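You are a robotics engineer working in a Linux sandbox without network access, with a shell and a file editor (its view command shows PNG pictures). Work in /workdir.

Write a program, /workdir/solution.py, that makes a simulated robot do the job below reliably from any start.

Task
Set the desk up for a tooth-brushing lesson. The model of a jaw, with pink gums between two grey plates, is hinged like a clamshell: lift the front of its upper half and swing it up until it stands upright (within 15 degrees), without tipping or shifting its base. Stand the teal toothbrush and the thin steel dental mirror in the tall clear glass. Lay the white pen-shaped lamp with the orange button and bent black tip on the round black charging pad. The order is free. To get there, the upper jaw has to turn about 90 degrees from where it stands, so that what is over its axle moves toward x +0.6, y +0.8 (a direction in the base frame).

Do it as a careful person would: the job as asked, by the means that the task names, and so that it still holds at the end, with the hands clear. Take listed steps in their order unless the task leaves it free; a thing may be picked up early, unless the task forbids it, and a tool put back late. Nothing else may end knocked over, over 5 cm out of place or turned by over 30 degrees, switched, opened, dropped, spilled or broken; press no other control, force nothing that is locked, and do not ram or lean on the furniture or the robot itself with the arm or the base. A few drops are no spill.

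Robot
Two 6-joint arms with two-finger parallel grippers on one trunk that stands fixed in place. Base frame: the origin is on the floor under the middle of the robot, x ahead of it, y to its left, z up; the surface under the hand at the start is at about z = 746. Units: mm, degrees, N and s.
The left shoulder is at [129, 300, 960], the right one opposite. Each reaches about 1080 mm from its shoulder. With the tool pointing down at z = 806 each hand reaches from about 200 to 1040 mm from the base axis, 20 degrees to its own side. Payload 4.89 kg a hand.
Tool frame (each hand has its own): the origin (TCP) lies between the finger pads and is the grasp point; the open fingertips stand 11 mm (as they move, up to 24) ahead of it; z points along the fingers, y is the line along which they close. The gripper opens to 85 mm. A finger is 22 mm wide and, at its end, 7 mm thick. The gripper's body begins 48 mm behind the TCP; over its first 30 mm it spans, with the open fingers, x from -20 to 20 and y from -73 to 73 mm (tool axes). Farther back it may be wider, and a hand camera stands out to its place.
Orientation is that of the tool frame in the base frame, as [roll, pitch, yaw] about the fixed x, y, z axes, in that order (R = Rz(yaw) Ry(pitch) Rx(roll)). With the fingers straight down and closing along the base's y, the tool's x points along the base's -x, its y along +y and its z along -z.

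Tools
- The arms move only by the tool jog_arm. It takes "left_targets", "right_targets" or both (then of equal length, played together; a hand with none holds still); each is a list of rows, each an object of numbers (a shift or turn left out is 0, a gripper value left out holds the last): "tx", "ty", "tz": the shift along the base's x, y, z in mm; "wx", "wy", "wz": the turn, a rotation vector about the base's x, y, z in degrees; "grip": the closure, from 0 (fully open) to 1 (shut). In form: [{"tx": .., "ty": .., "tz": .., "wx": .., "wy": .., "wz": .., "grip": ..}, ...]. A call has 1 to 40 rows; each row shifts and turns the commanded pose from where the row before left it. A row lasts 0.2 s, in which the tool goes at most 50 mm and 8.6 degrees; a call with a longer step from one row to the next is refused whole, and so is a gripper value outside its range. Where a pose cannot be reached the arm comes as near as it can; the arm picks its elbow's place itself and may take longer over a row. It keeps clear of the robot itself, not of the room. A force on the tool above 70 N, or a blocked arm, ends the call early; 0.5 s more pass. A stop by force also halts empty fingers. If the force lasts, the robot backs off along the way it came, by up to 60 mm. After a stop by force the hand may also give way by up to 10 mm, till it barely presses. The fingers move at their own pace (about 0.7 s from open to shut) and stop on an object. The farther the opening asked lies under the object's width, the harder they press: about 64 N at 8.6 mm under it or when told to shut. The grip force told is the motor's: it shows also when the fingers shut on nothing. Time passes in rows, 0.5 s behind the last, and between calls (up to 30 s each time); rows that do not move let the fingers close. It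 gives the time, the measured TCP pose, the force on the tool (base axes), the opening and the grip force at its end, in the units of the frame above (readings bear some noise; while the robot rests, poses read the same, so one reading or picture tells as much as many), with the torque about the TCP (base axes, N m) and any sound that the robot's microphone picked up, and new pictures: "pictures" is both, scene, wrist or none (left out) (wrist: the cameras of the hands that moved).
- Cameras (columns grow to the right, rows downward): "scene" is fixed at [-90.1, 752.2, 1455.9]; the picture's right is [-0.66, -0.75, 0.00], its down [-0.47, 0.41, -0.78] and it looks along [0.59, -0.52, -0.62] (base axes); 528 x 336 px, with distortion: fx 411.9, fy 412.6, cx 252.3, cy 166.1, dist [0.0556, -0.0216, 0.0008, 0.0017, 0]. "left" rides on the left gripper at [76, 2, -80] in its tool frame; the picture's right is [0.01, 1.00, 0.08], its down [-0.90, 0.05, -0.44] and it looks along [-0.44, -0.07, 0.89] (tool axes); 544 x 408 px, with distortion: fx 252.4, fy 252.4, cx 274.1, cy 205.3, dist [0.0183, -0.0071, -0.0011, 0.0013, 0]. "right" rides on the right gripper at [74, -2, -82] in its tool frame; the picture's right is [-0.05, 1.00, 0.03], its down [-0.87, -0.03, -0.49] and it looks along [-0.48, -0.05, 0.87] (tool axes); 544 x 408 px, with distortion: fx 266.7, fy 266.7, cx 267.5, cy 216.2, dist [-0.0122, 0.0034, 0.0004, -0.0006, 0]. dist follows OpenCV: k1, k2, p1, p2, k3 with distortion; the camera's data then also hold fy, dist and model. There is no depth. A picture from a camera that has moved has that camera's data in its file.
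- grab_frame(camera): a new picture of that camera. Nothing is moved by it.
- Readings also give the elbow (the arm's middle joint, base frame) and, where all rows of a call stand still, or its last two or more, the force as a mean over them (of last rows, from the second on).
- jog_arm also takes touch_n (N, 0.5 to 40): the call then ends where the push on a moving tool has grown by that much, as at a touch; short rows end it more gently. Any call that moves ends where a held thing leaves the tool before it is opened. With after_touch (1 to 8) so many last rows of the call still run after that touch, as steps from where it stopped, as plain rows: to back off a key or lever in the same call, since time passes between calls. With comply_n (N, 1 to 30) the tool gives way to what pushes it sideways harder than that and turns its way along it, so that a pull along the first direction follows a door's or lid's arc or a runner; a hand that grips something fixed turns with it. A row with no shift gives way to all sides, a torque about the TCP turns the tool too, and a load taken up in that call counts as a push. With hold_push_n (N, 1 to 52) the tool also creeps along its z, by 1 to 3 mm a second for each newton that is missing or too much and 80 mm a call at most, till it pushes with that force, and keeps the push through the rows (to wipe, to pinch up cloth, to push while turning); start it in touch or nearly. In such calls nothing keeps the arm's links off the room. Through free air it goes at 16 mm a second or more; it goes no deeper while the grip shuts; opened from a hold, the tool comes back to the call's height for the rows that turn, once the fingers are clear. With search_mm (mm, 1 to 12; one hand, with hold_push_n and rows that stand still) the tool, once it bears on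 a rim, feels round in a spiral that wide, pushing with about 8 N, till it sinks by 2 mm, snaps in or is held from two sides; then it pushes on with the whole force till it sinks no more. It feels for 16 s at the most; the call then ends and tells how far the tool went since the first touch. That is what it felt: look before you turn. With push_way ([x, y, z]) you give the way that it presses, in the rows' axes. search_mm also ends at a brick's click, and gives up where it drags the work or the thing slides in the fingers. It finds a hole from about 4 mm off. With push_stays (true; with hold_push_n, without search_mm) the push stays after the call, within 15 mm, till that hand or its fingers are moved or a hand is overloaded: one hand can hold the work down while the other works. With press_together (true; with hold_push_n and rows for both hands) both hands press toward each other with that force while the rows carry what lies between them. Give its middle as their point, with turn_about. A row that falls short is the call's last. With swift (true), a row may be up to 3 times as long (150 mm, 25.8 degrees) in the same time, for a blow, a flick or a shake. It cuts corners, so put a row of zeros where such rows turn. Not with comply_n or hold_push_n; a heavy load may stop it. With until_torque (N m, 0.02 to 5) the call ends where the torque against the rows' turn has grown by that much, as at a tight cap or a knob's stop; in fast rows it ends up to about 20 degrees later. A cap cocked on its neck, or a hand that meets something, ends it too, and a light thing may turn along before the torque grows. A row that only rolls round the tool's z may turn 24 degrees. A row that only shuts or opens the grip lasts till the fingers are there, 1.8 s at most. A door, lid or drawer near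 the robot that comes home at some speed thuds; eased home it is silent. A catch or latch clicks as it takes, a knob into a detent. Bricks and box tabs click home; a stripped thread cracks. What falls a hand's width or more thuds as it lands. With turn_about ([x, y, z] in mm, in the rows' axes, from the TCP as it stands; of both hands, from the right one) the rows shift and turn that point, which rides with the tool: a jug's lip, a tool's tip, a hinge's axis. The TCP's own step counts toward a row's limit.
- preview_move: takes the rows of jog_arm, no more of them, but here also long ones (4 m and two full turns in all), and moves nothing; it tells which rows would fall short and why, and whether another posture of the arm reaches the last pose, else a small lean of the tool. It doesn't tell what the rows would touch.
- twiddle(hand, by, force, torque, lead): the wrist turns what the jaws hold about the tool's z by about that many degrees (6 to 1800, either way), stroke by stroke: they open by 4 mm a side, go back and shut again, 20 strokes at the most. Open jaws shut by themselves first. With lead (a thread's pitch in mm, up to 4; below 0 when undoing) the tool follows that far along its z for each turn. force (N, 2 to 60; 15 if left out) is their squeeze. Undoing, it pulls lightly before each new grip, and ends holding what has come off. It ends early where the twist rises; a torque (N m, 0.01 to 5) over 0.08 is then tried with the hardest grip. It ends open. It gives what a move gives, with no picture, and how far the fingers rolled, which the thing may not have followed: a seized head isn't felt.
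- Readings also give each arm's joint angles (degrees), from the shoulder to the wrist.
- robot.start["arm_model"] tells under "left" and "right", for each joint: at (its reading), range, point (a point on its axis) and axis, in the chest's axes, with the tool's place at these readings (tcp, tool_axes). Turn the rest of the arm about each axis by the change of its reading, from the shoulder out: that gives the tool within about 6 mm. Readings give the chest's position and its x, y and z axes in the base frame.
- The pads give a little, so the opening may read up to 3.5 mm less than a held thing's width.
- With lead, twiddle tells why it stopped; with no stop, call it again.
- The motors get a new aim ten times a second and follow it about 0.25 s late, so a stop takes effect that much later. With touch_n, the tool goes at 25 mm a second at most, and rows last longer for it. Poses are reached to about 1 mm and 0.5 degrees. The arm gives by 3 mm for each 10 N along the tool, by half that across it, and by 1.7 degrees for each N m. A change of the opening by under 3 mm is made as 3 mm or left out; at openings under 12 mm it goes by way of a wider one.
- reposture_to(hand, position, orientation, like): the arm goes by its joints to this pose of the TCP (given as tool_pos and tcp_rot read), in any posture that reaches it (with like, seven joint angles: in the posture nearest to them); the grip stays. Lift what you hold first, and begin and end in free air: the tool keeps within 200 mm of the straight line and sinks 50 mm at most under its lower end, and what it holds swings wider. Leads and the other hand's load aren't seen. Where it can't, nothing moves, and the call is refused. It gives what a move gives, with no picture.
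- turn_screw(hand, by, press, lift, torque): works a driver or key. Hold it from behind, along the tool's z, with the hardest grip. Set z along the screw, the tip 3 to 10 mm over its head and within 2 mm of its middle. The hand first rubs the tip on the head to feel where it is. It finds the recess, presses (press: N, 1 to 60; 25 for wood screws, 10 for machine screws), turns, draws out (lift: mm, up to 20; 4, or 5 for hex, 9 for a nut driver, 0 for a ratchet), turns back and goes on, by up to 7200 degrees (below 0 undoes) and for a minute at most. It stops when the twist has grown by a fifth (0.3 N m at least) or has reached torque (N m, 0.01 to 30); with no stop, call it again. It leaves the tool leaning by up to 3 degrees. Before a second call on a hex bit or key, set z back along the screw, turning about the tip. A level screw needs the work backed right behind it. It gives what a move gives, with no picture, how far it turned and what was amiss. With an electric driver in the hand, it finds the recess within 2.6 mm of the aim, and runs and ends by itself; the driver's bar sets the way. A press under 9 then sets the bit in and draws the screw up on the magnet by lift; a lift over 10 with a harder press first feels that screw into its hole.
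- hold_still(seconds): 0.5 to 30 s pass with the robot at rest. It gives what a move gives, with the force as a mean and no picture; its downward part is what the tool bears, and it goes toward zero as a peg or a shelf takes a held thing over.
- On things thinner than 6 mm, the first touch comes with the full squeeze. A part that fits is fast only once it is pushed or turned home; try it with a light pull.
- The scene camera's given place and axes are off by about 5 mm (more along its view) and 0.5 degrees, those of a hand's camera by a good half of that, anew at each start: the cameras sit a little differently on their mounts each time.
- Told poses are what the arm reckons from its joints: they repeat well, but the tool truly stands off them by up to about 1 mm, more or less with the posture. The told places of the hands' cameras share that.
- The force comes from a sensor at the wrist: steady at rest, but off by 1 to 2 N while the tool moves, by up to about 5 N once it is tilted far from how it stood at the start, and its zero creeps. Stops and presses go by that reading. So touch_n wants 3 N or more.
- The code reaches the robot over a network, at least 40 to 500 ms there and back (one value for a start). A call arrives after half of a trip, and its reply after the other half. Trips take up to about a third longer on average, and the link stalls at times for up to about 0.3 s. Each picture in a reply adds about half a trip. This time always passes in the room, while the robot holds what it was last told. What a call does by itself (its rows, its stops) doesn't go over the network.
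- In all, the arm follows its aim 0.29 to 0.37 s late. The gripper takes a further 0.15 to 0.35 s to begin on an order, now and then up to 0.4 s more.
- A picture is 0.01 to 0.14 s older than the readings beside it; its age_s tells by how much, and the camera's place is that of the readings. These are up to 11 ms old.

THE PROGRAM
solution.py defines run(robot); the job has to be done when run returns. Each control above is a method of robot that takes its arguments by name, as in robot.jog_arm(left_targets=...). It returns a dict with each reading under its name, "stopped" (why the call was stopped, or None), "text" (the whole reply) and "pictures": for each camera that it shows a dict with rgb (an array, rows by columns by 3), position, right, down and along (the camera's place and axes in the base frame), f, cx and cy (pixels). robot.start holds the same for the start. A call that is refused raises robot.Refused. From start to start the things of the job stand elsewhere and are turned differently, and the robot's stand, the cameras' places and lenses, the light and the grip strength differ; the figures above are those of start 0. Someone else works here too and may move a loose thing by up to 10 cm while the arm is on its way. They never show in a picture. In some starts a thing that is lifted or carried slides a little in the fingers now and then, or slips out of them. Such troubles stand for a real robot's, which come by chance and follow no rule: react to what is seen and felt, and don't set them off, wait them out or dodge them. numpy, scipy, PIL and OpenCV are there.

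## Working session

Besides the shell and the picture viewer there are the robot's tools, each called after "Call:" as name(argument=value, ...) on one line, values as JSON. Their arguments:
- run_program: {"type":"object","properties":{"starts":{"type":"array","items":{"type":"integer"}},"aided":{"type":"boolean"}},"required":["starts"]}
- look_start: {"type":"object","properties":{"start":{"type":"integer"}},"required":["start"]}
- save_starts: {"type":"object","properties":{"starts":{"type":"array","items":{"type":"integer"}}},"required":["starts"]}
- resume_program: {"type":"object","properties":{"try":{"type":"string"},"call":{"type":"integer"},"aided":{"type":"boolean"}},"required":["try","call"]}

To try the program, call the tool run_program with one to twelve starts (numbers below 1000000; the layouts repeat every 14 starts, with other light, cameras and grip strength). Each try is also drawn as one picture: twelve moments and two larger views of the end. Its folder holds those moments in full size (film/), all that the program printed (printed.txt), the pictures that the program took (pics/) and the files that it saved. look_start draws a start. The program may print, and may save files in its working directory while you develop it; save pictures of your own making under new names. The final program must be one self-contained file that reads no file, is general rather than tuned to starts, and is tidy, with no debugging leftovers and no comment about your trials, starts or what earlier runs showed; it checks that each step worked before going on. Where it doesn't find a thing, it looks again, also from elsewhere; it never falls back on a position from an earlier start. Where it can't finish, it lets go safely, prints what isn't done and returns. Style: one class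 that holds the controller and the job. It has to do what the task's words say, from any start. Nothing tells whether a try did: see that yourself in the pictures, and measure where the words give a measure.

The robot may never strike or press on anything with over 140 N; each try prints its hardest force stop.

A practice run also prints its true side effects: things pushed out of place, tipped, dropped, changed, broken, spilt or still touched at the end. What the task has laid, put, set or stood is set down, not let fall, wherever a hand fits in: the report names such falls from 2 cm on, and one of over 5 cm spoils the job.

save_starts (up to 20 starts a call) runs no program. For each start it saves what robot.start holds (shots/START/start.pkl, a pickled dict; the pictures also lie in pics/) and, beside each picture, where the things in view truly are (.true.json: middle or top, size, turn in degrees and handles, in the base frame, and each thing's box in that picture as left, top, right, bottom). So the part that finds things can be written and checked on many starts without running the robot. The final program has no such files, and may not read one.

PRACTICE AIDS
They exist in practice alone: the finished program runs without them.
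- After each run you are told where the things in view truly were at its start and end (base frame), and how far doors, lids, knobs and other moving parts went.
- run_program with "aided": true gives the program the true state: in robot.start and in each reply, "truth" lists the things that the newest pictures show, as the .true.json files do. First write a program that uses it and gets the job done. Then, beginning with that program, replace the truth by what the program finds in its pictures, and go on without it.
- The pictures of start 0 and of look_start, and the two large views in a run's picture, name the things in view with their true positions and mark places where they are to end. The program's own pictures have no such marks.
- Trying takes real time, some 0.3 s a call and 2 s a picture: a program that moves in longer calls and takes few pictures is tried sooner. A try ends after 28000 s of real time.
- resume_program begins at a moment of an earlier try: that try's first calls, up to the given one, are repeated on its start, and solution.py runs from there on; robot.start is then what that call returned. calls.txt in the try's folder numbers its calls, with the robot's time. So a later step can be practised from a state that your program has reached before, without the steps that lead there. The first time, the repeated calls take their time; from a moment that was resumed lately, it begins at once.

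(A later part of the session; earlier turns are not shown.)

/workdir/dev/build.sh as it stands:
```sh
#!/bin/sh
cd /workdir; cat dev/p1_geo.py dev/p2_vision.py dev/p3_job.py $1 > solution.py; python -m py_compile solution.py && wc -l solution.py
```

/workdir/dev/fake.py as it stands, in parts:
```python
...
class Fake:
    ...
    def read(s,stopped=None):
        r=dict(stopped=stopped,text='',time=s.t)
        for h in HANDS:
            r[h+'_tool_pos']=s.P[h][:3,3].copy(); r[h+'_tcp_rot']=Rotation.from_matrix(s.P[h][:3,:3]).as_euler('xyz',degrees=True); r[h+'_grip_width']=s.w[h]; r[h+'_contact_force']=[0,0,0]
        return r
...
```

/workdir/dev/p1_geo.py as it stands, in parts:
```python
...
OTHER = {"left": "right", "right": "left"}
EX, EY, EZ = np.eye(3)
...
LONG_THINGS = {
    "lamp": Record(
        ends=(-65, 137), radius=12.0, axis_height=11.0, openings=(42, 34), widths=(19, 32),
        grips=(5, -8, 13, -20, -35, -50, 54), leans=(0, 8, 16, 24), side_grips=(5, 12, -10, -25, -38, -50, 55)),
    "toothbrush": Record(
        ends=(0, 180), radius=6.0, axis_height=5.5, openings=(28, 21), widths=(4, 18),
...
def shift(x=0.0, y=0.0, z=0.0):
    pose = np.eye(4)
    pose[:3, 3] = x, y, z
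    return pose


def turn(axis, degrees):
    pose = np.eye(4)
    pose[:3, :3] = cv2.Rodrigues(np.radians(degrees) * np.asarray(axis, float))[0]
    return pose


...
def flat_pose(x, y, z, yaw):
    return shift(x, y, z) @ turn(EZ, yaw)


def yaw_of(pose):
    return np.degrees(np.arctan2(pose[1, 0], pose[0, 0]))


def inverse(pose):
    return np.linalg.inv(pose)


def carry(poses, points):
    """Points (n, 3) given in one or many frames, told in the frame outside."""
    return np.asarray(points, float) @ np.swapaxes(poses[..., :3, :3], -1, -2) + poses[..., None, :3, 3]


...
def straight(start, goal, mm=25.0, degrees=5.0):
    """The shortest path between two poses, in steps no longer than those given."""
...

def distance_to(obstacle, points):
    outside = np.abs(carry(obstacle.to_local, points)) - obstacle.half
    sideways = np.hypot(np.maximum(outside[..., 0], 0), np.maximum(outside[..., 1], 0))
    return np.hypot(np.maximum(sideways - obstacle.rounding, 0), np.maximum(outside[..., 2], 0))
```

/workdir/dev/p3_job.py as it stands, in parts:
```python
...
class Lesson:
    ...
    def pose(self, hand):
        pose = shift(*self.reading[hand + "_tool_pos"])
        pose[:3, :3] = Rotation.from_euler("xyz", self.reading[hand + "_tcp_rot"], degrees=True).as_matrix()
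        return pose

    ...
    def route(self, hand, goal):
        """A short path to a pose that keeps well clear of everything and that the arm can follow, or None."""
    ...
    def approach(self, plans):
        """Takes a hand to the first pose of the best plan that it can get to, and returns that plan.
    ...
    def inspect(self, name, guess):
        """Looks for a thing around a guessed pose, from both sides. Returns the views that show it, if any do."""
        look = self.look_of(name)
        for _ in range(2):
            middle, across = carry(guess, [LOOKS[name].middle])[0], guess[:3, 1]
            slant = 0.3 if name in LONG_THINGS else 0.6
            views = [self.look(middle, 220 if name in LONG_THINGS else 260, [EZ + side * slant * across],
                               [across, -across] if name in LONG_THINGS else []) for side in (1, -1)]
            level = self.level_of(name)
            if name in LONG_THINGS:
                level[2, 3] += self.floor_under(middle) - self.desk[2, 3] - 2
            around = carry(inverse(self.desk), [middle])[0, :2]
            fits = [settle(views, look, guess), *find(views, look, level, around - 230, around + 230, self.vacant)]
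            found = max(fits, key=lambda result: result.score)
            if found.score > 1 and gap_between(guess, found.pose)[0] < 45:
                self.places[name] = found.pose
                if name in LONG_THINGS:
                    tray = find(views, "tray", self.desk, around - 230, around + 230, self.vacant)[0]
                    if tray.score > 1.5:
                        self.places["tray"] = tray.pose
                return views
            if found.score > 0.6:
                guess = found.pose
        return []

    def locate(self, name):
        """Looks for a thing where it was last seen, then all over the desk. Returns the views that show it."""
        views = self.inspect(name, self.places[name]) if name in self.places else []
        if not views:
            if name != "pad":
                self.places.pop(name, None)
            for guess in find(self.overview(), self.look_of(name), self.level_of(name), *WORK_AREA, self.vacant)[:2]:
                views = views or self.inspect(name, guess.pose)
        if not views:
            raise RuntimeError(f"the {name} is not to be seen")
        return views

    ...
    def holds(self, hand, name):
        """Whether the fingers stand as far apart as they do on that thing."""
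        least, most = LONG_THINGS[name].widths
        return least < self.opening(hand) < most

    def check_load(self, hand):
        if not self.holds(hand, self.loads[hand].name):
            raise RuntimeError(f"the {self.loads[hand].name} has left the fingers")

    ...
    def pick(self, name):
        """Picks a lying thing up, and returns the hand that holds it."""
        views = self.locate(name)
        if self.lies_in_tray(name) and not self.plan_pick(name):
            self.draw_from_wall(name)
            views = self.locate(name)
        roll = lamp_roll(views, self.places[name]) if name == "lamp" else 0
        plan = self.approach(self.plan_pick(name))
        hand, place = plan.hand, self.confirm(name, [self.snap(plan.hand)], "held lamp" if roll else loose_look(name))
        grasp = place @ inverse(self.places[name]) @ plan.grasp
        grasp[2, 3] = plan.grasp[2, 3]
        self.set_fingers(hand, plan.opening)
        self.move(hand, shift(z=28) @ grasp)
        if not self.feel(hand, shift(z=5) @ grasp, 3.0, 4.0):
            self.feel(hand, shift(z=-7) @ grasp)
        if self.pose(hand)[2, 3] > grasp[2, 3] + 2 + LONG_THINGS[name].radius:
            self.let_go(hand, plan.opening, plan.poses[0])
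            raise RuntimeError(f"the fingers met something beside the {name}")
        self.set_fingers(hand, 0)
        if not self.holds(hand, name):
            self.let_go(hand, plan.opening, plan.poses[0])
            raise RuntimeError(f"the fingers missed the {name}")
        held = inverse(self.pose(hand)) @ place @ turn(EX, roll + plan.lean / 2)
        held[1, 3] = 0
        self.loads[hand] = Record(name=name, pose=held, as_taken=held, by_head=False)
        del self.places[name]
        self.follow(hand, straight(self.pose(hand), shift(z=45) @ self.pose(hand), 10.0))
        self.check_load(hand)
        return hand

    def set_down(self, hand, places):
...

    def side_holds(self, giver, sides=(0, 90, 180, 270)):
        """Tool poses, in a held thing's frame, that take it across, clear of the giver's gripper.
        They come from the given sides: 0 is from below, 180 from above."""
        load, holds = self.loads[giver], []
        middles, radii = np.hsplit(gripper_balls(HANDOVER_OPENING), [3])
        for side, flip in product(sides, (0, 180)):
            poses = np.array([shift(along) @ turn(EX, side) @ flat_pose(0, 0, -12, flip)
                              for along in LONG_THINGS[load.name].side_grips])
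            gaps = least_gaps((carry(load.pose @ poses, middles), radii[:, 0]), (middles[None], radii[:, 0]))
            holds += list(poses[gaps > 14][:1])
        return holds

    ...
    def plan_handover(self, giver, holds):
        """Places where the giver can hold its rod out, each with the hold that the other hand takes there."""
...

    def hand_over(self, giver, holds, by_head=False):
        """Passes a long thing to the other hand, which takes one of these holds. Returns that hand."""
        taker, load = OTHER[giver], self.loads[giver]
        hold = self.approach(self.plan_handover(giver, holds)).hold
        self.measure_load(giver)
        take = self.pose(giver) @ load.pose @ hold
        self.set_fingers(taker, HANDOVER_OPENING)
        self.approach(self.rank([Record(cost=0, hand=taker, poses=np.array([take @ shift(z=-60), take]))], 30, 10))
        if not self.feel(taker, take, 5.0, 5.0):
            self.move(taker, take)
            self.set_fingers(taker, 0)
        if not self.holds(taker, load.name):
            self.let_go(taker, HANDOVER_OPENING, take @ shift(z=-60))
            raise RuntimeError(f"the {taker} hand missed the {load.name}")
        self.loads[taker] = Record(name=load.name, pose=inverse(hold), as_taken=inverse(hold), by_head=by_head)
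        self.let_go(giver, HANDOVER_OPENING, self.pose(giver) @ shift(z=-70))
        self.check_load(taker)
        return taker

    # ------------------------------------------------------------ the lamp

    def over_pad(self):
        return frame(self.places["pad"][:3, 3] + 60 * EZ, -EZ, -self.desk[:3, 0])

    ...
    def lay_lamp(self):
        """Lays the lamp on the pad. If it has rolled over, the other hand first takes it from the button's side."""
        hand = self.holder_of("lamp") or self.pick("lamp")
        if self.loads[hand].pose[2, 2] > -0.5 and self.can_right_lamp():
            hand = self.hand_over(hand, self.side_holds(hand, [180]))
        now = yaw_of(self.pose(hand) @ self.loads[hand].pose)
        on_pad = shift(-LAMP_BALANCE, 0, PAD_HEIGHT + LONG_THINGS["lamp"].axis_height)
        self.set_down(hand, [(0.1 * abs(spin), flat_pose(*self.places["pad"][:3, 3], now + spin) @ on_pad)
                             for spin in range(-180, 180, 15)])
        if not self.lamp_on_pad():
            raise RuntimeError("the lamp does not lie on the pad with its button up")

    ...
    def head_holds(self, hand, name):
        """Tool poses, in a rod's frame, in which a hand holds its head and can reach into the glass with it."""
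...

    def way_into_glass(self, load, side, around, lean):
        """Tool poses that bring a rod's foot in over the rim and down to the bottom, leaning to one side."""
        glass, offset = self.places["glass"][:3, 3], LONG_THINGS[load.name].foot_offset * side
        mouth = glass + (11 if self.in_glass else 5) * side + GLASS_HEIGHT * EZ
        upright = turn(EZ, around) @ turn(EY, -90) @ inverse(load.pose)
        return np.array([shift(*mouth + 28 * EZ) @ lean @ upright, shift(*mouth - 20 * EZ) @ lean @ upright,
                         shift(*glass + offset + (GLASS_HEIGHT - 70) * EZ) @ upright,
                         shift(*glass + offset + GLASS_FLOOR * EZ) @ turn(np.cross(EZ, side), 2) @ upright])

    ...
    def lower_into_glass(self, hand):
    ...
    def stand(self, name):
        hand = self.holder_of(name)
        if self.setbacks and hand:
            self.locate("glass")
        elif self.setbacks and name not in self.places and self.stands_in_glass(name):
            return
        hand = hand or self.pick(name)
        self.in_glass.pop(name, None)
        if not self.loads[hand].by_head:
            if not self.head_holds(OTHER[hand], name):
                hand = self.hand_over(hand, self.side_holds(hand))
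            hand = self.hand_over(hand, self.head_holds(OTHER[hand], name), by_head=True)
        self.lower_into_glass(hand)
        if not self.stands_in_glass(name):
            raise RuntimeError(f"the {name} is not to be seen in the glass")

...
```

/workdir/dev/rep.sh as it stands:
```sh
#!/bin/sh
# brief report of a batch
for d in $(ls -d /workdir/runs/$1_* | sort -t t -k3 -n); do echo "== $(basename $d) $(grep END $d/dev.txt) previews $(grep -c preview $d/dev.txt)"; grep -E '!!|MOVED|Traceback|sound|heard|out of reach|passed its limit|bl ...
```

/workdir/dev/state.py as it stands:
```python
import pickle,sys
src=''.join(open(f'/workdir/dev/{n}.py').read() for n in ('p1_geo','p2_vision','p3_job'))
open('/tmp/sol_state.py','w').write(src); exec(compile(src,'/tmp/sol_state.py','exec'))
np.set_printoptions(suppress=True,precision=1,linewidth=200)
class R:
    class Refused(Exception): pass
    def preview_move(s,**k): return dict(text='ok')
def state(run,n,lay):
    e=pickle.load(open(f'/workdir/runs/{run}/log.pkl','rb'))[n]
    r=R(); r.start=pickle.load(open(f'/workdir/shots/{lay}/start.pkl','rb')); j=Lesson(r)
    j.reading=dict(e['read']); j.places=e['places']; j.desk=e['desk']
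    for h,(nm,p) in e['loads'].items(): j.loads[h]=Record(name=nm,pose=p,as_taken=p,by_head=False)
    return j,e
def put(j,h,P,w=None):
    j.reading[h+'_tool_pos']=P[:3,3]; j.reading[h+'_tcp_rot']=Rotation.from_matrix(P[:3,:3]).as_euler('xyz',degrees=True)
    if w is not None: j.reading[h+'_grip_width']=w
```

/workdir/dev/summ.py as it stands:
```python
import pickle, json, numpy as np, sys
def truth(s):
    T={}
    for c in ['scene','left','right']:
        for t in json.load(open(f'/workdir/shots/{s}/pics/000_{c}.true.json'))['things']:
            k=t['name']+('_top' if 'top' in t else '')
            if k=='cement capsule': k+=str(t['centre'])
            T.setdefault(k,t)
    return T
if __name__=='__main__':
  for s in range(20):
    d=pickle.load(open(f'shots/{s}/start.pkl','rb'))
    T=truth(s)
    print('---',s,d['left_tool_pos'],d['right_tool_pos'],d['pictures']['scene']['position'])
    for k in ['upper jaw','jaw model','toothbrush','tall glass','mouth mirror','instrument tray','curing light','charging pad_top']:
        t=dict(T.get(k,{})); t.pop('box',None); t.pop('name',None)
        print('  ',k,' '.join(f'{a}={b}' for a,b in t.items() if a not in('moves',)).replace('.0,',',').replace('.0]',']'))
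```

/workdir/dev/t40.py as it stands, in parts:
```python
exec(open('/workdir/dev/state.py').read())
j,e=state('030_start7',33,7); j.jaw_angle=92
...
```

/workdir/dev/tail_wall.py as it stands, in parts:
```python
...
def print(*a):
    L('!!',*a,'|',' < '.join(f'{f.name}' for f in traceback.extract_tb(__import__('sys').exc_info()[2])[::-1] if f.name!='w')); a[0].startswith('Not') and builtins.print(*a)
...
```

```bash
cd /workdir/dev && python - <<'E'
def sub(f,a,b):
    s=open(f).read(); assert s.count(a)==1,(f,a,s.count(a)); open(f,'w').write(s.replace(a,b))
sub('p1_geo.py','''def distance_to(obstacle, points):
    outside = np.abs(carry(obstacle.to_local, points)) - obstacle.half
    sideways = np.hypot(np.maximum(outside[..., 0], 0), np.maximum(outside[..., 1], 0))
    return np.hypot(np.maximum(sideways - obstacle.rounding, 0), np.maximum(outside[..., 2], 0))
''','''def distance_to(obstacle, points):
    """How far the points are from an obstacle; below 0 within it."""
    def past_corner(a, b):
        return np.hypot(np.maximum(a, 0), np.maximum(b, 0)) + np.minimum(np.maximum(a, b), 0)

    x, y, z = np.moveaxis(np.abs(carry(obstacle.to_local, points)) - obstacle.half, -1, 0)
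    return past_corner(past_corner(x, y) - obstacle.rounding, z)
''')
f='p3_job.py'
sub(f,'''            if name != "pad":
                self.places.pop(name, None)''','''            if name in LONG_THINGS:
                self.places.pop(name, None)''')
sub(f,'''        self.follow(hand, straight(self.pose(hand), shift(z=45) @ self.pose(hand), 10.0))
        self.check_load(hand)
        return hand
''','''        self.lift_clear(hand)
        self.check_load(hand)
        return hand

    def lift_clear(self, hand):
        """Lifts a hand with its load, and eases it away from anything tall that stands close by."""
        self.follow(hand, straight(self.pose(hand), shift(z=45) @ self.pose(hand), 10.0))
        lifted = self.pose(hand)
        goals = np.array([shift(*25 * turn(EZ, way)[:3, 0]) @ lifted for way in range(0, 360, 30)])
        room, rooms = self.room(hand, lifted[None])[0], self.room(hand, goals)
        if room < min(rooms.max() - 3, 12):
            self.follow(hand, straight(lifted, goals[np.argmax(rooms)], 10.0))
''')
sub(f,'''    def hand_over(self, giver, holds, by_head=False):
        """Passes a long thing to the other hand, which takes one of these holds. Returns that hand."""
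        taker, load = OTHER[giver], self.loads[giver]
        hold = self.approach(self.plan_handover(giver, holds)).hold
''','''    def hand_over(self, giver, plans, by_head=False):
        """Passes a long thing to the other hand by one of these plans, and returns that hand."""
        taker, load = OTHER[giver], self.loads[giver]
        hold = self.approach(plans).hold
''')
sub(f,'''        self.check_load(taker)
        return taker
''','''        self.check_load(taker)
        return taker

    def pass_across(self, giver, sides=(0, 90, 180, 270)):
        """Lets the other hand take a long thing across its body, and returns that hand."""
        return self.hand_over(giver, self.plan_handover(giver, self.side_holds(giver, sides)))
''')
sub(f,'def side_holds(self, giver, sides=(0, 90, 180, 270)):','def side_holds(self, giver, sides):')
sub(f,'hand = self.hand_over(hand, self.side_holds(hand, [180]))','hand = self.pass_across(hand, [180])')
sub(f,'''        if not self.loads[hand].by_head:
            if not self.head_holds(OTHER[hand], name):
                hand = self.hand_over(hand, self.side_holds(hand))
            hand = self.hand_over(hand, self.head_holds(OTHER[hand], name), by_head=True)
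        self.lower_into_glass(hand)
''','''        self.lower_into_glass(hand if self.loads[hand].by_head else self.take_by_head(hand, name))
''')
sub(f,'''    def way_into_glass(self''','''    def take_by_head(self, hand, name):
        """Passes a rod from hand to hand till one can take it by the head, and returns that hand."""
        for _ in range(3):
            plans = self.plan_handover(hand, self.head_holds(OTHER[hand], name))
            if plans:
                return self.hand_over(hand, plans, by_head=True)
            hand = self.pass_across(hand)
        raise RuntimeError(f"neither hand can take the {name} by its head")

    def way_into_glass(self''')
sub(f,'hand = self.hand_over(hand, self.side_holds(hand))','hand = self.pass_across(hand)')
E
cat > t41.py <<'E'
exec(open('/workdir/dev/state.py').read())
j,e=state('030_start1',14,1)
P=j.pose('right'); P[:3,3]=[501.9,-19.3,770.6]
held=inverse(P)@j.places.pop('lamp'); j.loads['right']=Record(name='lamp',pose=held,as_taken=held,by_head=False)
put(j,'right',P,24.2)
def follow(h,path): print('follow',path[-1,:3,3],j.room(h,path)); put(j,h,path[-1])
j.follow=follow
j.lift_clear('right')
goal=flat_pose(*j.places['pad'][:3,3],yaw_of(P@held))@shift(-18,0,54)@inverse(held)
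p=j.route('right',goal); print(p[:,:3,3].T,j.room('right',p))
E
python t41.py; cd ..; dev/build.sh
```

```text
follow [501.9 -19.3 815.6] [-11.4 -11.4 -11.4 -11.4 -11.4 -11.4]
follow [480.2  -6.8 815.6] [-11.4  -3.2   4.9  10.7]
[[ 480.2  480.2  480.2  480.2  480.2  480.1  479.9  479.7  479.6  479.4  479.2  479.   479.   479.   479.   479. ]
 [  -6.8   -6.8   -6.8   -6.8   -6.8  -39.   -71.3 -103.5 -135.7 -168.  -200.2 -232.4 -232.4 -232.4 -232.4 -232.4]
 [ 815.6  850.1  884.5  919.   953.5  953.5  953.5  953.5  953.5  953.5  953.5  953.5  918.5  883.5  848.5  813.5]] [10.7 13.2 13.2 19.4 46.9 42.1 41.2 41.5 50.9 69.  40.6 17.3 -0.4 -0.4 -0.4 -0.4]
1529 solution.py
```

```bash
cd /workdir/dev && rm /tmp/f_*; (OMP_NUM_THREADS=1 python fake.py 3 0 1 2 3 4 5 6 > /tmp/f_a.txt 2>&1 &) ; OMP_NUM_THREADS=1 ROLL=90 python fake.py 5 4 7 8 9 10 11 12 13 > /tmp/f_b.txt 2>&1; sleep 10; cat /tmp/f_*.txt | cut -c1-200; cd ..; dev/build.sh dev/tail_drop.py
```

```text
== 0/3 sim 382 cpu 15 pics 49 jaw 92 lamp+65 R:lamp@5/0 L:jaw/48 L:mirr@58/0 R:mirr@160/45 L:toot@80/0 R:toot@180/30 l8,56 m-33,243 t-79,269
== 1/3 sim 406 cpu 17 pics 49 jaw 92 toothbrush+23 R:lamp@54/0 L:jaw/48 L:mirr@58/0 R:mirr@160/45 L:toot@80/0 R:toot@180/45 l-116,55 m-37,243 t-49,269
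== 2/3 sim 381 cpu 20 pics 49 jaw 88 mirror+31 R:lamp@16/12 R:jaw/40 L:mirr@58/0 R:mirr@160/30 L:toot@98/12 R:toot@180/33 l5,55 m-109,242 t-120,330
== 3/3 sim 409 cpu 17 pics 49 jaw 93 glass+53 R:lamp@5/0 L:jaw/48 L:mirr@58/0 R:mirr@160/45 L:toot@80/0 R:toot@180/45 l-136,56 m-72,243 t-71,258
== 4/3 sim 488 cpu 18 pics 53 jaw 92 jaw+37 R:lamp@5/0 R:jaw/48 R:mirr@38/30 L:mirr@90/48 R:mirr@159/25 R:toot@80/0 L:toot@26/60 R:toot@179/48 l-19,55 m-317,277 t-208,292
== 5/3 sim 401 cpu 16 pics 49 jaw 88 toothbrush+21 R:lamp@5/0 L:jaw/44 L:mirr@86/0 R:mirr@160/30 L:toot@80/0 R:toot@180/45 l-47,55 m-117,243 t-70,269
== 6/3 sim 451 cpu 16 pics 51 jaw 92 mirror+29 R:lamp@-11/12 R:jaw/24 R:jaw/21 L:mirr@58/0 R:mirr@160/30 L:toot@80/0 R:toot@180/45 l-45,194 m-39,243 t-128,258
Setback: there is no room or reach for the hand
Setback: there is no room or reach for the hand
Setback: there is no room or reach for the hand
Setback: there is no room or reach for the hand
Setback: there is no room or reach for the hand
Setback: there is no room or reach for the hand
Setback: there is no room or reach for the hand
Setback: there is no room or reach for the hand
Setback: there is no room or reach for the hand
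Setback: there is no room or reach for the hand
Setback: there is no room or reach for the hand
Setback: there is no room or reach for the hand
Setback: there is no room or reach for the hand
Setback: there is no room or reach for the hand
Setback: there is no room or reach for the hand
Setback: there is no room or reach for the hand
Setback: there is no room or reach for the hand
Setback: there is no room or reach for the hand
Setback: there is no room or reach for the hand
Setback: there is no room or reach for the hand
Setback: there is no room or reach for the hand
Setback: there is no room or reach for the hand
Setback: there is no room or reach for the hand
Setback: there is no room or reach for the hand
Setback: there is no room or reach for the hand
Setback: there is no room or reach for the hand
Not done: laying the lamp on its pad
Not done: leaving the lamp on its pad
== 4/5 sim 573 cpu 22 pics 62 jaw 93 mirror+34 R:lamp@5/0 R:jaw/48 R:mirr@11/30 L:mirr@70/45 R:mirr@159/25 R:toot@80/0 L:toot@26/60 R:toot@179/48 R:lamp@5/0 R:lamp@5/0 R:lamp@5/0 l-19,56 m-284,277 t-1
== 7/5 sim 412 cpu 16 pics 51 jaw 92 jaw+39 R:lamp@5/0 L:lamp@-50/45 L:jaw/40 L:mirr@58/0 R:mirr@160/30 L:toot@80/0 R:toot@180/45 l-20,274 m-33,242 t-124,270
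== 8/5 sim 445 cpu 16 pics 51 jaw 92 glass+38 R:lamp@5/0 L:lamp@-50/60 L:jaw/48 L:mirr@72/0 R:mirr@160/45 L:toot@80/0 R:toot@180/45 l-84,358 m-21,243 t-71,258
== 9/5 sim 430 cpu 16 pics 51 jaw 92 mirror+38 R:lamp@5/0 L:lamp@-50/45 L:jaw/48 L:mirr@55/12 R:mirr@160/42 L:toot@80/0 R:toot@180/45 l-187,161 m-25,243 t-72,257
== 10/5 sim 423 cpu 17 pics 51 jaw 88 toothbrush+56 R:lamp@5/0 L:lamp@-50/60 L:jaw/44 L:mirr@58/0 R:mirr@160/30 L:toot@80/0 R:toot@180/45 l-51,130 m-9,242 t-88,257
== 11/5 sim 420 cpu 16 pics 51 jaw 92 jaw+56 R:lamp@5/0 L:lamp@-50/60 L:mirr@58/0 R:mirr@160/45 L:toot@65/0 R:toot@180/45 L:jaw/48 l-10,130 m-29,242 t-150,255
== 12/5 sim 399 cpu 16 pics 51 jaw 92 toothbrush+96 R:lamp@5/0 L:lamp@-50/60 L:jaw/48 L:mirr@58/0 R:mirr@160/45 L:toot@80/0 R:toot@180/45 l-138,129 m-37,242 t-72,270
== 13/5 sim 418 cpu 16 pics 51 jaw 88 mirror+33 R:lamp@5/0 L:lamp@-50/45 R:jaw/44 L:mirr@58/0 R:mirr@160/45 L:toot@80/0 R:toot@180/45 l-188,149 m-72,243 t-109,258
1647 solution.py
```

Call:
run_program(starts=[1,7,2,6,12,32], aided=true)

```text
start 1: the program ran to its end; ended at 574 s after 310 calls; force stops 0; side effects: none; picture: runs/031_start1/film.png
truly, at the start (base frame, mm): upper jaw middle [487.0, 156.0, 792.0], turned to -0.0 degrees (shut 0.0, open 95.0); toothbrush middle [470.0, 285.0, 752.0], turned 159.0 degrees; tall glass middle [568.0, 25.0, 815.0], turned 164.0 degrees; mouth mirror middle [520.0, 515.0, 752.0], turned 84.0 degrees; curing light middle [483.0, 0.0, 755.0], turned -103.0 degrees; charging pad top [508.0, -194.0, 756.0], turned -94.0 degrees; microwave start button middle [616.0, 750.0, 954.0], slid to -0.0 (shut 0.0, open 2.0); microwave stop button middle [620.0, 794.0, 954.0], slid to -0.0 (shut 0.0, open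 2.0); instrument tray middle [495.0, 507.0, 751.0], turned 170.0 degrees; sterilising start button middle [799.0, 382.0, 852.0], slid to -0.0 (shut 0.0, open 2.0); cement capsule middle [625.0, 339.0, 751.0], turned -176.0 degrees; cement capsule middle [572.0, 302.0, 751.0], turned 170.0 degrees; mixing time dial middle [743.0, 275.0, 814.0], turned to -50.0 degrees (shut -50.0, open 50.0); cement capsule middle [677.0, 317.0, 751.0], turned -146.0 degrees; sterilising box drawer middle [804.0, 476.0, 769.0], slid to 0.0 (shut 0.0, open 125.0); instrument sterilising box middle [856.0, 473.0, 797.0], turned -94.0 degrees
truly, at the end (base frame, mm): upper jaw middle [537.0, 152.0, 841.0], turned to 92.4 degrees (shut 0.0, open 95.0); toothbrush middle [567.0, 13.0, 844.0], turned -122.0 degrees; tall glass middle [568.0, 25.0, 815.0], turned 164.0 degrees; mouth mirror middle [555.0, 35.0, 828.0], turned 169.0 degrees; curing light middle [499.0, -207.0, 767.0], turned -102.0 degrees; charging pad top [508.0, -194.0, 756.0], turned -94.0 degrees; bath lid middle [491.0, -464.0, 940.0], turned -94.0 degrees; ultrasonic bath middle [491.0, -464.0, 834.0], turned -94.0 degrees; curing light button middle [503.0, -207.0, 780.0], slid to -0.0 (shut 0.0, open 2.0); jaw model middle [491.0, 155.0, 769.0], turned -94.0 degrees; cement capsule middle [572.0, 302.0, 751.0], turned 170.0 degrees; charging pad middle [508.0, -194.0, 750.0], turned -94.0 degrees; ultrasonic bath timer knob middle [392.0, -491.0, 776.0], turned to 0.0 degrees (shut 0.0, open 270.0); cement capsule middle [625.0, 339.0, 751.0], turned -176.0 degrees
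truly, parts that move: upper jaw turns from 0 (shut) to 95 (open) degrees: -0 at the start, -0 to 92.4 on the way, 92.4 at the end; microwave start button slides from 0 (shut) to 2 (open) mm: -0 at the start, -0 to -0 on the way, -0 at the end; microwave stop button slides from 0 (shut) to 2 (open) mm: -0 at the start, -0 to -0 on the way, -0 at the end; sterilising start button slides from 0 (shut) to 2 (open) mm: -0 at the start, -0 to -0 on the way, -0 at the end; mixing time dial turns from -50 (shut) to 50 (open) degrees: -50 at the start, -50 to -50 on the way, -50 at the end; sterilising box drawer slides from 0 (shut) to 125 (open) mm: 0 at the start, 0 to 0 on the way, 0 at the end; mixer start button slides from 0 (shut) to 2 (open) mm: -0 at the start, -0 to -0 on the way, -0 at the end; capsule mixer hood turns from 0 (shut) to 85 (open) degrees: -0 at the start, -0 to -0 on the way, -0 at the end

start 7: the program ran to its end; ended at 561 s after 260 calls; force stops 0; side effects: none; picture: runs/031_start7/film.png
truly, at the start (base frame, mm): upper jaw middle [470.0, 183.0, 791.0], turned to -0.0 degrees (shut 0.0, open 95.0); toothbrush middle [383.0, 275.0, 750.0], turned -94.0 degrees; tall glass middle [660.0, 13.0, 813.0], turned -130.0 degrees; mouth mirror middle [485.0, 574.0, 750.0], turned 85.0 degrees; curing light middle [577.0, 86.0, 754.0], turned -87.0 degrees; charging pad top [493.0, -156.0, 754.0], turned -92.0 degrees; sterilising start button middle [768.0, 428.0, 851.0], slid to -0.0 (shut 0.0, open 2.0); mixing time dial middle [715.0, 320.0, 813.0], turned to -50.0 degrees (shut -50.0, open 50.0); cement capsule middle [583.0, 420.0, 750.0], turned 156.0 degrees; microwave time dial middle [568.0, 813.0, 1059.0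], turned to 0.0 degrees (shut 0.0, open 330.0); capsule mixer hood middle [803.0, 271.0, 857.0], turned to -0.0 degrees (shut 0.0, open 85.0); microwave start button middle [576.0, 791.0, 952.0], slid to -0.0 (shut 0.0, open 2.0); cement capsule middle [562.0, 318.0, 750.0], turned -144.0 degrees; cement capsule middle [647.0, 330.0, 750.0], turned -147.0 degrees; charging pad middle [493.0, -156.0, 749.0], turned -92.0 degrees; curing light button middle [581.0, 87.0, 767.0], slid to -0.0 (shut 0.0, open 2.0)
truly, at the end (base frame, mm): upper jaw middle [518.0, 166.0, 839.0], turned to 91.2 degrees (shut 0.0, open 95.0); toothbrush middle [663.0, 6.0, 842.0], turned -119.0 degrees; tall glass middle [660.0, 13.0, 813.0], turned -130.0 degrees; mouth mirror middle [654.0, 26.0, 827.0], turned 109.0 degrees; curing light middle [500.0, -135.0, 765.0], turned 78.0 degrees; charging pad top [493.0, -156.0, 754.0], turned -92.0 degrees; bath lid middle [483.0, -426.0, 938.0], turned -92.0 degrees; cement capsule middle [562.0, 318.0, 750.0], turned -144.0 degrees; cement capsule middle [584.0, 404.0, 750.0], turned 166.0 degrees; ultrasonic bath middle [483.0, -426.0, 833.0], turned -92.0 degrees; mixing time dial middle [715.0, 320.0, 813.0], turned to -50.0 degrees (shut -50.0, open 50.0); cement capsule middle [581.0, 267.0, 750.0], turned -140.0 degrees; instrument tray middle [472.0, 564.0, 750.0], turned -178.0 degrees; jaw model middle [476.0, 180.0, 768.0], turned -108.0 degrees; sterilising start button middle [768.0, 428.0, 851.0], slid to -0.0 (shut 0.0, open 2.0)
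truly, parts that move: upper jaw turns from 0 (shut) to 95 (open) degrees: -0 at the start, -0 to 91.3 on the way, 91.2 at the end; sterilising start button slides from 0 (shut) to 2 (open) mm: -0 at the start, -0 to -0 on the way, -0 at the end; mixing time dial turns from -50 (shut) to 50 (open) degrees: -50 at the start, -50 to -50 on the way, -50 at the end; microwave time dial turns from 0 (shut) to 330 (open) degrees: 0 at the start, 0 to 0 on the way, 0 at the end; capsule mixer hood turns from 0 (shut) to 85 (open) degrees: -0 at the start, -0 to -0 on the way, -0 at the end; microwave start button slides from 0 (shut) to 2 (open) mm: -0 at the start, -0 to -0 on the way, -0 at the end; curing light button slides from 0 (shut) to 2 (open) mm: -0 at the start, -0 to -0 on the way, -0 at the end; microwave stop button slides from 0 (shut) to 2 (open) mm: -0 at the start, -0 to -0 on the way, -0 at the end

start 2: the program ran to its end; ended at 2223 s after 1036 calls; force stops 0; side effects: none; picture: runs/031_start2/film.png
truly, at the start (base frame, mm): upper jaw middle [458.0, 146.0, 801.0], turned to -0.0 degrees (shut 0.0, open 95.0); toothbrush middle [385.0, 199.0, 761.0], turned 91.0 degrees; tall glass middle [381.0, 35.0, 823.0], turned 36.0 degrees; mouth mirror middle [479.0, 505.0, 761.0], turned 77.0 degrees; curing light middle [556.0, 56.0, 764.0], turned -7.0 degrees; charging pad top [478.0, -196.0, 765.0], turned -94.0 degrees; sterilising start button middle [769.0, 380.0, 861.0], slid to -0.0 (shut 0.0, open 2.0); mixing time dial middle [713.0, 273.0, 823.0], turned to -50.0 degrees (shut -50.0, open 50.0); cement capsule middle [595.0, 337.0, 760.0], turned -176.0 degrees; cement capsule middle [541.0, 259.0, 760.0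], turned -177.0 degrees; cement capsule middle [615.0, 289.0, 760.0], turned -126.0 degrees; instrument tray middle [468.0, 495.0, 760.0], turned 176.0 degrees; capsule mixer hood middle [799.0, 222.0, 867.0], turned to -0.0 degrees (shut 0.0, open 85.0); mixer start button middle [711.0, 178.0, 818.0], slid to -0.0 (shut 0.0, open 2.0); curing light button middle [556.0, 60.0, 777.0], slid to -0.0 (shut 0.0, open 2.0); cement capsule middle [607.0, 197.0, 760.0], turned 149.0 degrees
truly, at the end (base frame, mm): upper jaw middle [508.0, 144.0, 850.0], turned to 88.7 degrees (shut 0.0, open 95.0); toothbrush middle [195.0, -24.0, 52.0], turned -100.0 degrees; tall glass middle [381.0, 35.0, 823.0], turned 36.0 degrees; mouth mirror middle [393.0, 41.0, 837.0], turned -64.0 degrees; curing light middle [469.0, -221.0, 776.0], turned -95.0 degrees; charging pad top [475.0, -204.0, 765.0], turned -96.0 degrees; bath lid middle [461.0, -466.0, 949.0], turned -94.0 degrees; curing light button middle [473.0, -221.0, 789.0], slid to -0.0 (shut 0.0, open 2.0); ultrasonic bath middle [461.0, -466.0, 843.0], turned -94.0 degrees; instrument tray middle [468.0, 495.0, 760.0], turned 176.0 degrees; charging pad middle [475.0, -204.0, 759.0], turned -96.0 degrees; ultrasonic bath timer knob middle [363.0, -493.0, 785.0], turned to 0.0 degrees (shut 0.0, open 270.0); cement capsule middle [595.0, 337.0, 760.0], turned -176.0 degrees; sterilising start button middle [769.0, 380.0, 861.0], slid to -0.0 (shut 0.0, open 2.0)
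truly, parts that move: upper jaw turns from 0 (shut) to 95 (open) degrees: -0 at the start, -0 to 88.7 on the way, 88.7 at the end; sterilising start button slides from 0 (shut) to 2 (open) mm: -0 at the start, -0 to -0 on the way, -0 at the end; mixing time dial turns from -50 (shut) to 50 (open) degrees: -50 at the start, -50 to -50 on the way, -50 at the end; capsule mixer hood turns from 0 (shut) to 85 (open) degrees: -0 at the start, -0 to -0 on the way, -0 at the end; mixer start button slides from 0 (shut) to 2 (open) mm: -0 at the start, -0 to -0 on the way, -0 at the end; curing light button slides from 0 (shut) to 2 (open) mm: -0 at the start, -0 to -0 on the way, -0 at the end; sterilising box drawer slides from 0 (shut) to 125 (open) mm: 0 at the start, 0 to 0 on the way, 0 at the end; ultrasonic bath timer knob turns from 0 (shut) to 270 (open) degrees: 0 at the start, 0 to 0 on the way, 0 at the end
Not done: standing the toothbrush in the glass

start 6: the program ran to its end; ended at 674 s after 343 calls; force stops 0; side effects: none; picture: runs/031_start6/film.png
truly, at the start (base frame, mm): upper jaw middle [450.0, 233.0, 807.0], turned to -0.0 degrees (shut 0.0, open 95.0); toothbrush middle [345.0, 325.0, 767.0], turned 91.0 degrees; tall glass middle [561.0, 73.0, 829.0], turned -130.0 degrees; mouth mirror middle [425.0, 600.0, 767.0], turned 110.0 degrees; curing light middle [445.0, 138.0, 770.0], turned 8.0 degrees; charging pad top [512.0, -108.0, 771.0], turned -85.0 degrees; microwave time dial middle [468.0, 863.0, 1076.0], turned to 0.0 degrees (shut 0.0, open 330.0); curing light button middle [443.0, 142.0, 783.0], slid to -0.0 (shut 0.0, open 2.0); microwave start button middle [479.0, 842.0, 968.0], slid to -0.0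 (shut 0.0, open 2.0); sterilising start button middle [714.0, 505.0, 867.0], slid to -0.0 (shut 0.0, open 2.0); microwave stop button middle [475.0, 886.0, 968.0], slid to -0.0 (shut 0.0, open 2.0); jaw model middle [458.0, 234.0, 784.0], turned -87.0 degrees; charging pad middle [512.0, -108.0, 765.0], turned -85.0 degrees; mixing time dial middle [675.0, 391.0, 829.0], turned to -50.0 degrees (shut -50.0, open 50.0); cement capsule middle [492.0, 440.0, 766.0], turned -151.0 degrees; wax heat dial middle [726.0, 156.0, 786.0], turned to 0.0 degrees (shut 0.0, open 120.0)
truly, at the end (base frame, mm): upper jaw middle [499.0, 240.0, 855.0], turned to 90.5 degrees (shut 0.0, open 95.0); toothbrush middle [565.0, 65.0, 858.0], turned -30.0 degrees; tall glass middle [561.0, 73.0, 829.0], turned -130.0 degrees; mouth mirror middle [556.0, 81.0, 843.0], turned 116.0 degrees; curing light middle [515.0, -124.0, 782.0], turned -67.0 degrees; charging pad top [512.0, -108.0, 771.0], turned -86.0 degrees; microwave time dial middle [468.0, 863.0, 1076.0], turned to 0.0 degrees (shut 0.0, open 330.0); bath lid middle [535.0, -377.0, 955.0], turned -85.0 degrees; microwave start button middle [479.0, 842.0, 968.0], slid to -0.0 (shut 0.0, open 2.0); ultrasonic bath middle [535.0, -377.0, 849.0], turned -85.0 degrees; instrument tray middle [397.0, 605.0, 766.0], turned -173.0 degrees; ultrasonic bath timer knob middle [441.0, -418.0, 791.0], turned to 0.0 degrees (shut 0.0, open 270.0); sterilising start button middle [714.0, 505.0, 867.0], slid to -0.0 (shut 0.0, open 2.0); curing light button middle [519.0, -122.0, 794.0], slid to -0.0 (shut 0.0, open 2.0); cement capsule middle [492.0, 440.0, 766.0], turned -151.0 degrees; ultrasonic bath power button middle [452.0, -478.0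, 785.0], slid to -0.0 (shut 0.0, open 2.0)
truly, parts that move: upper jaw turns from 0 (shut) to 95 (open) degrees: -0 at the start, -0 to 90.5 on the way, 90.5 at the end; microwave time dial turns from 0 (shut) to 330 (open) degrees: 0 at the start, 0 to 0 on the way, 0 at the end; curing light button slides from 0 (shut) to 2 (open) mm: -0 at the start, -0 to -0 on the way, -0 at the end; microwave start button slides from 0 (shut) to 2 (open) mm: -0 at the start, -0 to -0 on the way, -0 at the end; sterilising start button slides from 0 (shut) to 2 (open) mm: -0 at the start, -0 to -0 on the way, -0 at the end; microwave stop button slides from 0 (shut) to 2 (open) mm: -0 at the start, -0 to -0 on the way, -0 at the end; mixing time dial turns from -50 (shut) to 50 (open) degrees: -50 at the start, -50 to -50 on the way, -50 at the end; wax heat dial turns from 0 (shut) to 120 (open) degrees: 0 at the start, 0 to 0 on the way, 0 at the end

start 12: the program ran to its end; ended at 649 s after 331 calls; force stops 0; side effects: none; picture: runs/031_start12/film.png
truly, at the start (base frame, mm): upper jaw middle [413.0, 182.0, 805.0], turned to -0.0 degrees (shut 0.0, open 95.0); toothbrush middle [412.0, 294.0, 765.0], turned -155.0 degrees; tall glass middle [641.0, 47.0, 827.0], turned -51.0 degrees; mouth mirror middle [410.0, 525.0, 765.0], turned 86.0 degrees; curing light middle [480.0, 37.0, 768.0], turned 164.0 degrees; charging pad top [483.0, -151.0, 769.0], turned -87.0 degrees; microwave time dial middle [471.0, 821.0, 1074.0], turned to 0.0 degrees (shut 0.0, open 330.0); curing light button middle [480.0, 33.0, 781.0], slid to -0.0 (shut 0.0, open 2.0); microwave start button middle [481.0, 800.0, 966.0], slid to -0.0 (shut 0.0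, open 2.0); sterilising start button middle [705.0, 455.0, 865.0], slid to -0.0 (shut 0.0, open 2.0); charging pad middle [483.0, -151.0, 763.0], turned -87.0 degrees; jaw model middle [421.0, 185.0, 782.0], turned -68.0 degrees; mixing time dial middle [662.0, 343.0, 827.0], turned to -50.0 degrees (shut -50.0, open 50.0); cement capsule middle [538.0, 392.0, 764.0], turned -169.0 degrees; instrument tray middle [391.0, 533.0, 764.0], turned -174.0 degrees; wax heat dial middle [706.0, 106.0, 784.0], turned to 0.0 degrees (shut 0.0, open 120.0)
truly, at the end (base frame, mm): upper jaw middle [460.0, 202.0, 853.0], turned to 90.2 degrees (shut 0.0, open 95.0); toothbrush middle [635.0, 47.0, 856.0], turned 60.0 degrees; tall glass middle [643.0, 48.0, 827.0], turned -51.0 degrees; mouth mirror middle [650.0, 45.0, 839.0], turned 44.0 degrees; curing light middle [476.0, -167.0, 780.0], turned -91.0 degrees; charging pad top [483.0, -151.0, 769.0], turned -88.0 degrees; bath lid middle [497.0, -420.0, 953.0], turned -87.0 degrees; ultrasonic bath middle [497.0, -420.0, 847.0], turned -87.0 degrees; ultrasonic bath timer knob middle [402.0, -458.0, 789.0], turned to 0.0 degrees (shut 0.0, open 270.0); jaw model middle [419.0, 185.0, 782.0], turned -68.0 degrees; cement capsule middle [511.0, 273.0, 764.0], turned -141.0 degrees; ultrasonic bath power button middle [411.0, -519.0, 783.0], slid to -0.0 (shut 0.0, open 2.0); mixing time dial middle [662.0, 343.0, 827.0], turned to -50.0 degrees (shut -50.0, open 50.0); mixer start button middle [670.0, 248.0, 822.0], slid to -0.0 (shut 0.0, open 2.0); cement capsule middle [539.0, 360.0, 764.0], turned -169.0 degrees; cement capsule middle [581.0, 322.0, 764.0], turned -175.0 degrees
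truly, parts that move: upper jaw turns from 0 (shut) to 95 (open) degrees: -0 at the start, -0 to 90.2 on the way, 90.2 at the end; microwave time dial turns from 0 (shut) to 330 (open) degrees: 0 at the start, 0 to 0 on the way, 0 at the end; curing light button slides from 0 (shut) to 2 (open) mm: -0 at the start, -0 to -0 on the way, -0 at the end; microwave start button slides from 0 (shut) to 2 (open) mm: -0 at the start, -0 to -0 on the way, -0 at the end; sterilising start button slides from 0 (shut) to 2 (open) mm: -0 at the start, -0 to -0 on the way, -0 at the end; mixing time dial turns from -50 (shut) to 50 (open) degrees: -50 at the start, -50 to -50 on the way, -50 at the end; wax heat dial turns from 0 (shut) to 120 (open) degrees: 0 at the start, 0 to 0 on the way, 0 at the end; mixer start button slides from 0 (shut) to 2 (open) mm: -0 at the start, -0 to -0 on the way, -0 at the end

start 32: the program ran to its end; ended at 1458 s after 675 calls; force stops 0; side effects: mouth mirror on the floor; picture: runs/031_start32/film.png
truly, at the start (base frame, mm): upper jaw middle [842.0, -436.0, 802.0], turned to -0.0 degrees (shut 0.0, open 95.0); toothbrush middle [933.0, -336.0, 762.0], turned -3.0 degrees; tall glass middle [899.0, -681.0, 824.0], turned -41.0 degrees; mouth mirror middle [1096.0, -252.0, 762.0], turned 38.0 degrees; curing light middle [714.0, -581.0, 765.0], turned -29.0 degrees; charging pad top [602.0, -699.0, 766.0], turned -140.0 degrees
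truly, at the end (base frame, mm): upper jaw middle [845.0, -486.0, 850.0], turned to 91.2 degrees (shut 0.0, open 95.0); toothbrush middle [896.0, -673.0, 853.0], turned -89.0 degrees; tall glass middle [900.0, -681.0, 824.0], turned -41.0 degrees; mouth mirror middle [853.0, -454.0, 8.0], turned 176.0 degrees; curing light middle [588.0, -705.0, 777.0], turned -134.0 degrees; charging pad top [602.0, -699.0, 766.0], turned -140.0 degrees; bath lid middle [397.0, -875.0, 950.0], turned -140.0 degrees; curing light button middle [592.0, -707.0, 789.0], slid to -0.0 (shut 0.0, open 2.0); ultrasonic bath middle [397.0, -875.0, 844.0], turned -140.0 degrees; charging pad middle [602.0, -699.0, 760.0], turned -140.0 degrees; ultrasonic bath timer knob middle [309.0, -823.0, 786.0], turned to 0.0 degrees (shut 0.0, open 270.0)
truly, parts that move: upper jaw turns from 0 (shut) to 95 (open) degrees: -0 at the start, -0 to 91.2 on the way, 91.2 at the end; curing light button slides from 0 (shut) to 2 (open) mm: -0 at the start, -0 to -0 on the way, -0 at the end; wax heat dial turns from 0 (shut) to 120 (open) degrees: 0 at the start, 0 to 0 on the way, 0 at the end; mixer start button slides from 0 (shut) to 2 (open) mm: -0 at the start, -0 to -0 on the way, -0 at the end; mixing time dial turns from -50 (shut) to 50 (open) degrees: -50 at the start, -50 to -50 on the way, -50 at the end; capsule mixer hood turns from 0 (shut) to 85 (open) degrees: -0 at the start, -0 to -0 on the way, -0 at the end; right study desk drawer slides from 0 (shut) to 425 (open) mm: 0 at the start, 0 to 0 on the way, 0 at the end; left study desk drawer slides from 0 (shut) to 425 (open) mm: 0 at the start, 0 to 0 on the way, 0 at the end
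```

```bash
cd /workdir; dev/build.sh; dev/rep.sh 031 170 16 | grep -v "Setback: injected"
```

```text
1529 solution.py
== 031_start1 END t 573.6 cpu 102 pics 69 previews 0
      1    MOVED curing light [483.0, 0.0, 755.0] -103.0 -> [423.0, -37.0, 755.0] -102.0 tilt 0 calls 31..34
      1 !! Setback: the lamp is no longer where it was | confirm < pick < lay_lamp < attempt
      1    !! DROP lamp False [-54.7 179.  100.7]
      1    MOVED jaw model [495.0, 155.0, 769.0] -94.0 -> [491.0, 155.0, 769.0] -94.0 tilt 0 calls 84..95
      1    !! DROP mirror False [-32.9 648.5  94.2]
      1    [221] t=405.2 right ask=nan w=47.2 gf=0.1 pos=[575.8, 30.9, 1093.7] F=[-0.1, -0.3, 0.5]  ['heard: thud']
      1    !! DROP toothbrush True [ 53.  227.5 348.8]
      1 !! Setback: the toothbrush is not to be seen | locate < pick < stand < <lambda> < attempt
== 031_start2 END t 2222.3 cpu 406 pics 278 previews 0
      1    [45] t=108.6 right ask=nan w=46.8 gf=0.1 pos=[535.0, 33.8, 852.4] F=[0.9, 1.2, 2.4]  ['heard: click']
      1    !! DROP lamp False [ 41.9 230.2  99.3]
      1    [48] t=114.5 right ask=nan w=12.0 gf=0.1 pos=[540.5, 51.0, 861.5] F=[0.3, 1.6, 2.9]  ['right hand out of reach, approached as far as the arm can: row 4 (row 4: joint 3
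      1 !! Setback: the right hand fell 20 mm short | follow < let_go < lg < recover < attempt
      1    [50] t=117.6 right ask=nan w=24.0 gf=0.1 pos=[540.0, 51.5, 862.5] F=[0.5, 1.2, 2.6]  ['right hand out of reach, approached as far as the arm can: row 1 (row 1: joint 3
      1 !! Setback: the right hand fell 39 mm short | follow < let_go < lg < recover < attempt
      1    [52] t=120.7 right ask=nan w=36.0 gf=0.1 pos=[540.6, 51.6, 863.2] F=[0.4, 1.4, 2.4]  ['right hand out of reach, approached as far as the arm can: row 1 (row 1: joint 3
      1 !! Setback: the right hand fell 39 mm short | follow < let_go < lg < recover < attempt
      1    [54] t=124.0 right ask=nan w=48.0 gf=0.0 pos=[540.2, 52.3, 864.2] F=[0.6, 1.9, 2.8]  ['right hand out of reach, approached as far as the arm can: row 1 (row 1: joint 3
      1 !! Setback: the right hand fell 39 mm short | follow < let_go < lg < recover < attempt
      1    [56] t=127.2 right ask=nan w=60.0 gf=0.0 pos=[540.4, 53.3, 864.9] F=[0.9, 1.1, 2.5]  ['right hand out of reach, approached as far as the arm can: row 1 (row 1: joint 3
      1 !! Setback: the right hand fell 39 mm short | follow < let_go < lg < recover < attempt
      1    [58] t=130.3 right ask=nan w=72.0 gf=0.0 pos=[539.8, 54.3, 865.1] F=[1.1, 1.3, 2.5]  ['right hand out of reach, approached as far as the arm can: row 1 (row 1: joint 3
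      1 !! Setback: the right hand fell 39 mm short | follow < let_go < lg < recover < attempt
      1    [60] t=133.5 right ask=nan w=84.0 gf=0.1 pos=[540.0, 54.7, 866.2] F=[1.4, 1.2, 2.4]  ['right hand out of reach, approached as far as the arm can: row 1 (row 1: joint 3
== 031_start6 END t 674.1 cpu 121 pics 76 previews 4
      1    MOVED curing light [445.0, 138.0, 770.0] 8.0 -> [506.0, 119.0, 770.0] 9.0 tilt 0 calls 31..34
      1 !! Setback: the lamp is no longer where it was | confirm < pick < lay_lamp < attempt
      1    MOVED curing light [506.0, 119.0, 770.0] 9.0 -> [510.0, 117.0, 770.0] 9.0 tilt 0 calls 34..37
      1    !! DROP lamp False [-17.4 234.2  98.8]
      1    MOVED jaw model [458.0, 234.0, 784.0] -87.0 -> [455.0, 240.0, 784.0] -89.0 tilt 0 calls 49..65
      1    !! DROP mirror False [-24.1 637.9 107.4]
      1    [262] t=510.1 right ask=nan w=46.6 gf=0.0 pos=[563.9, 63.4, 1107.7] F=[1.0, 0.2, 0.1]  ['heard: thud']
      1    !! DROP toothbrush True [ 66.1 164.  348. ]
      1 !! Setback: the toothbrush is not to be seen | locate < pick < stand < <lambda> < attempt
== 031_start7 END t 561.2 cpu 86 pics 57 previews 0
      1    !! DROP lamp False [ 60.1 232.6  94.9]
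      1 !! Setback: the fingers missed the mirror | pick < stand < <lambda> < attempt
      1    MOVED mouth mirror [485.0, 574.0, 750.0] 85.0 -> [460.0, 562.0, 750.0] 85.0 tilt 0 calls 91..102
      1    MOVED instrument tray [467.0, 564.0, 750.0] -178.0 -> [472.0, 564.0, 750.0] -178.0 tilt 0 calls 91..102
      1    [116] t=262.1 left ask=nan w=46.7 gf=0.0 pos=[514.7, 450.3, 882.9] F=[1.5, 0.5, -1.5]  ['heard: thud']
      1    !! DROP mirror False [ -4.  605.1 140.4]
== 031_start12 END t 648.7 cpu 135 pics 82 previews 0
      1    !! DROP lamp False [ 39.8 219.8  98.4]
      1    [103] t=195.8 right ask=nan w=46.9 gf=0.0 pos=[616.3, 49.5, 1084.2] F=[0.1, 0.0, -0.2]  ['heard: thud']
      1    !! DROP mirror True [143.8 191.4 326.9]
      2 !! Setback: the mirror is not to be seen | locate < pick < stand < <lambda> < attempt
== 031_start32 END t 1458.0 cpu 338 pics 186 previews 0
      1    !! DROP lamp False [-49.2 160.9  99.5]
      1    MOVED jaw model [842.0, -445.0, 779.0] -176.0 -> [841.0, -441.0, 779.0] -176.0 tilt 0 calls 65..76
      1 !! Setback: the fingers missed the mirror | pick < stand < <lambda> < attempt
      1    MOVED mouth mirror [1096.0, -252.0, 762.0] 38.0 -> [1091.0, -198.0, 762.0] 39.0 tilt 0 calls 88..99
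      1    [149] t=328.2 right ask=nan w=46.7 gf=0.0 pos=[693.3, -480.5, 1041.1] F=[0.8, 0.1, -1.3]  ['heard: thud, thud']
      1    !! DROP mirror True [-104.8  207.3  286.3]
      8 !! Setback: the mirror is not to be seen | locate < pick < stand < <lambda> < attempt
```

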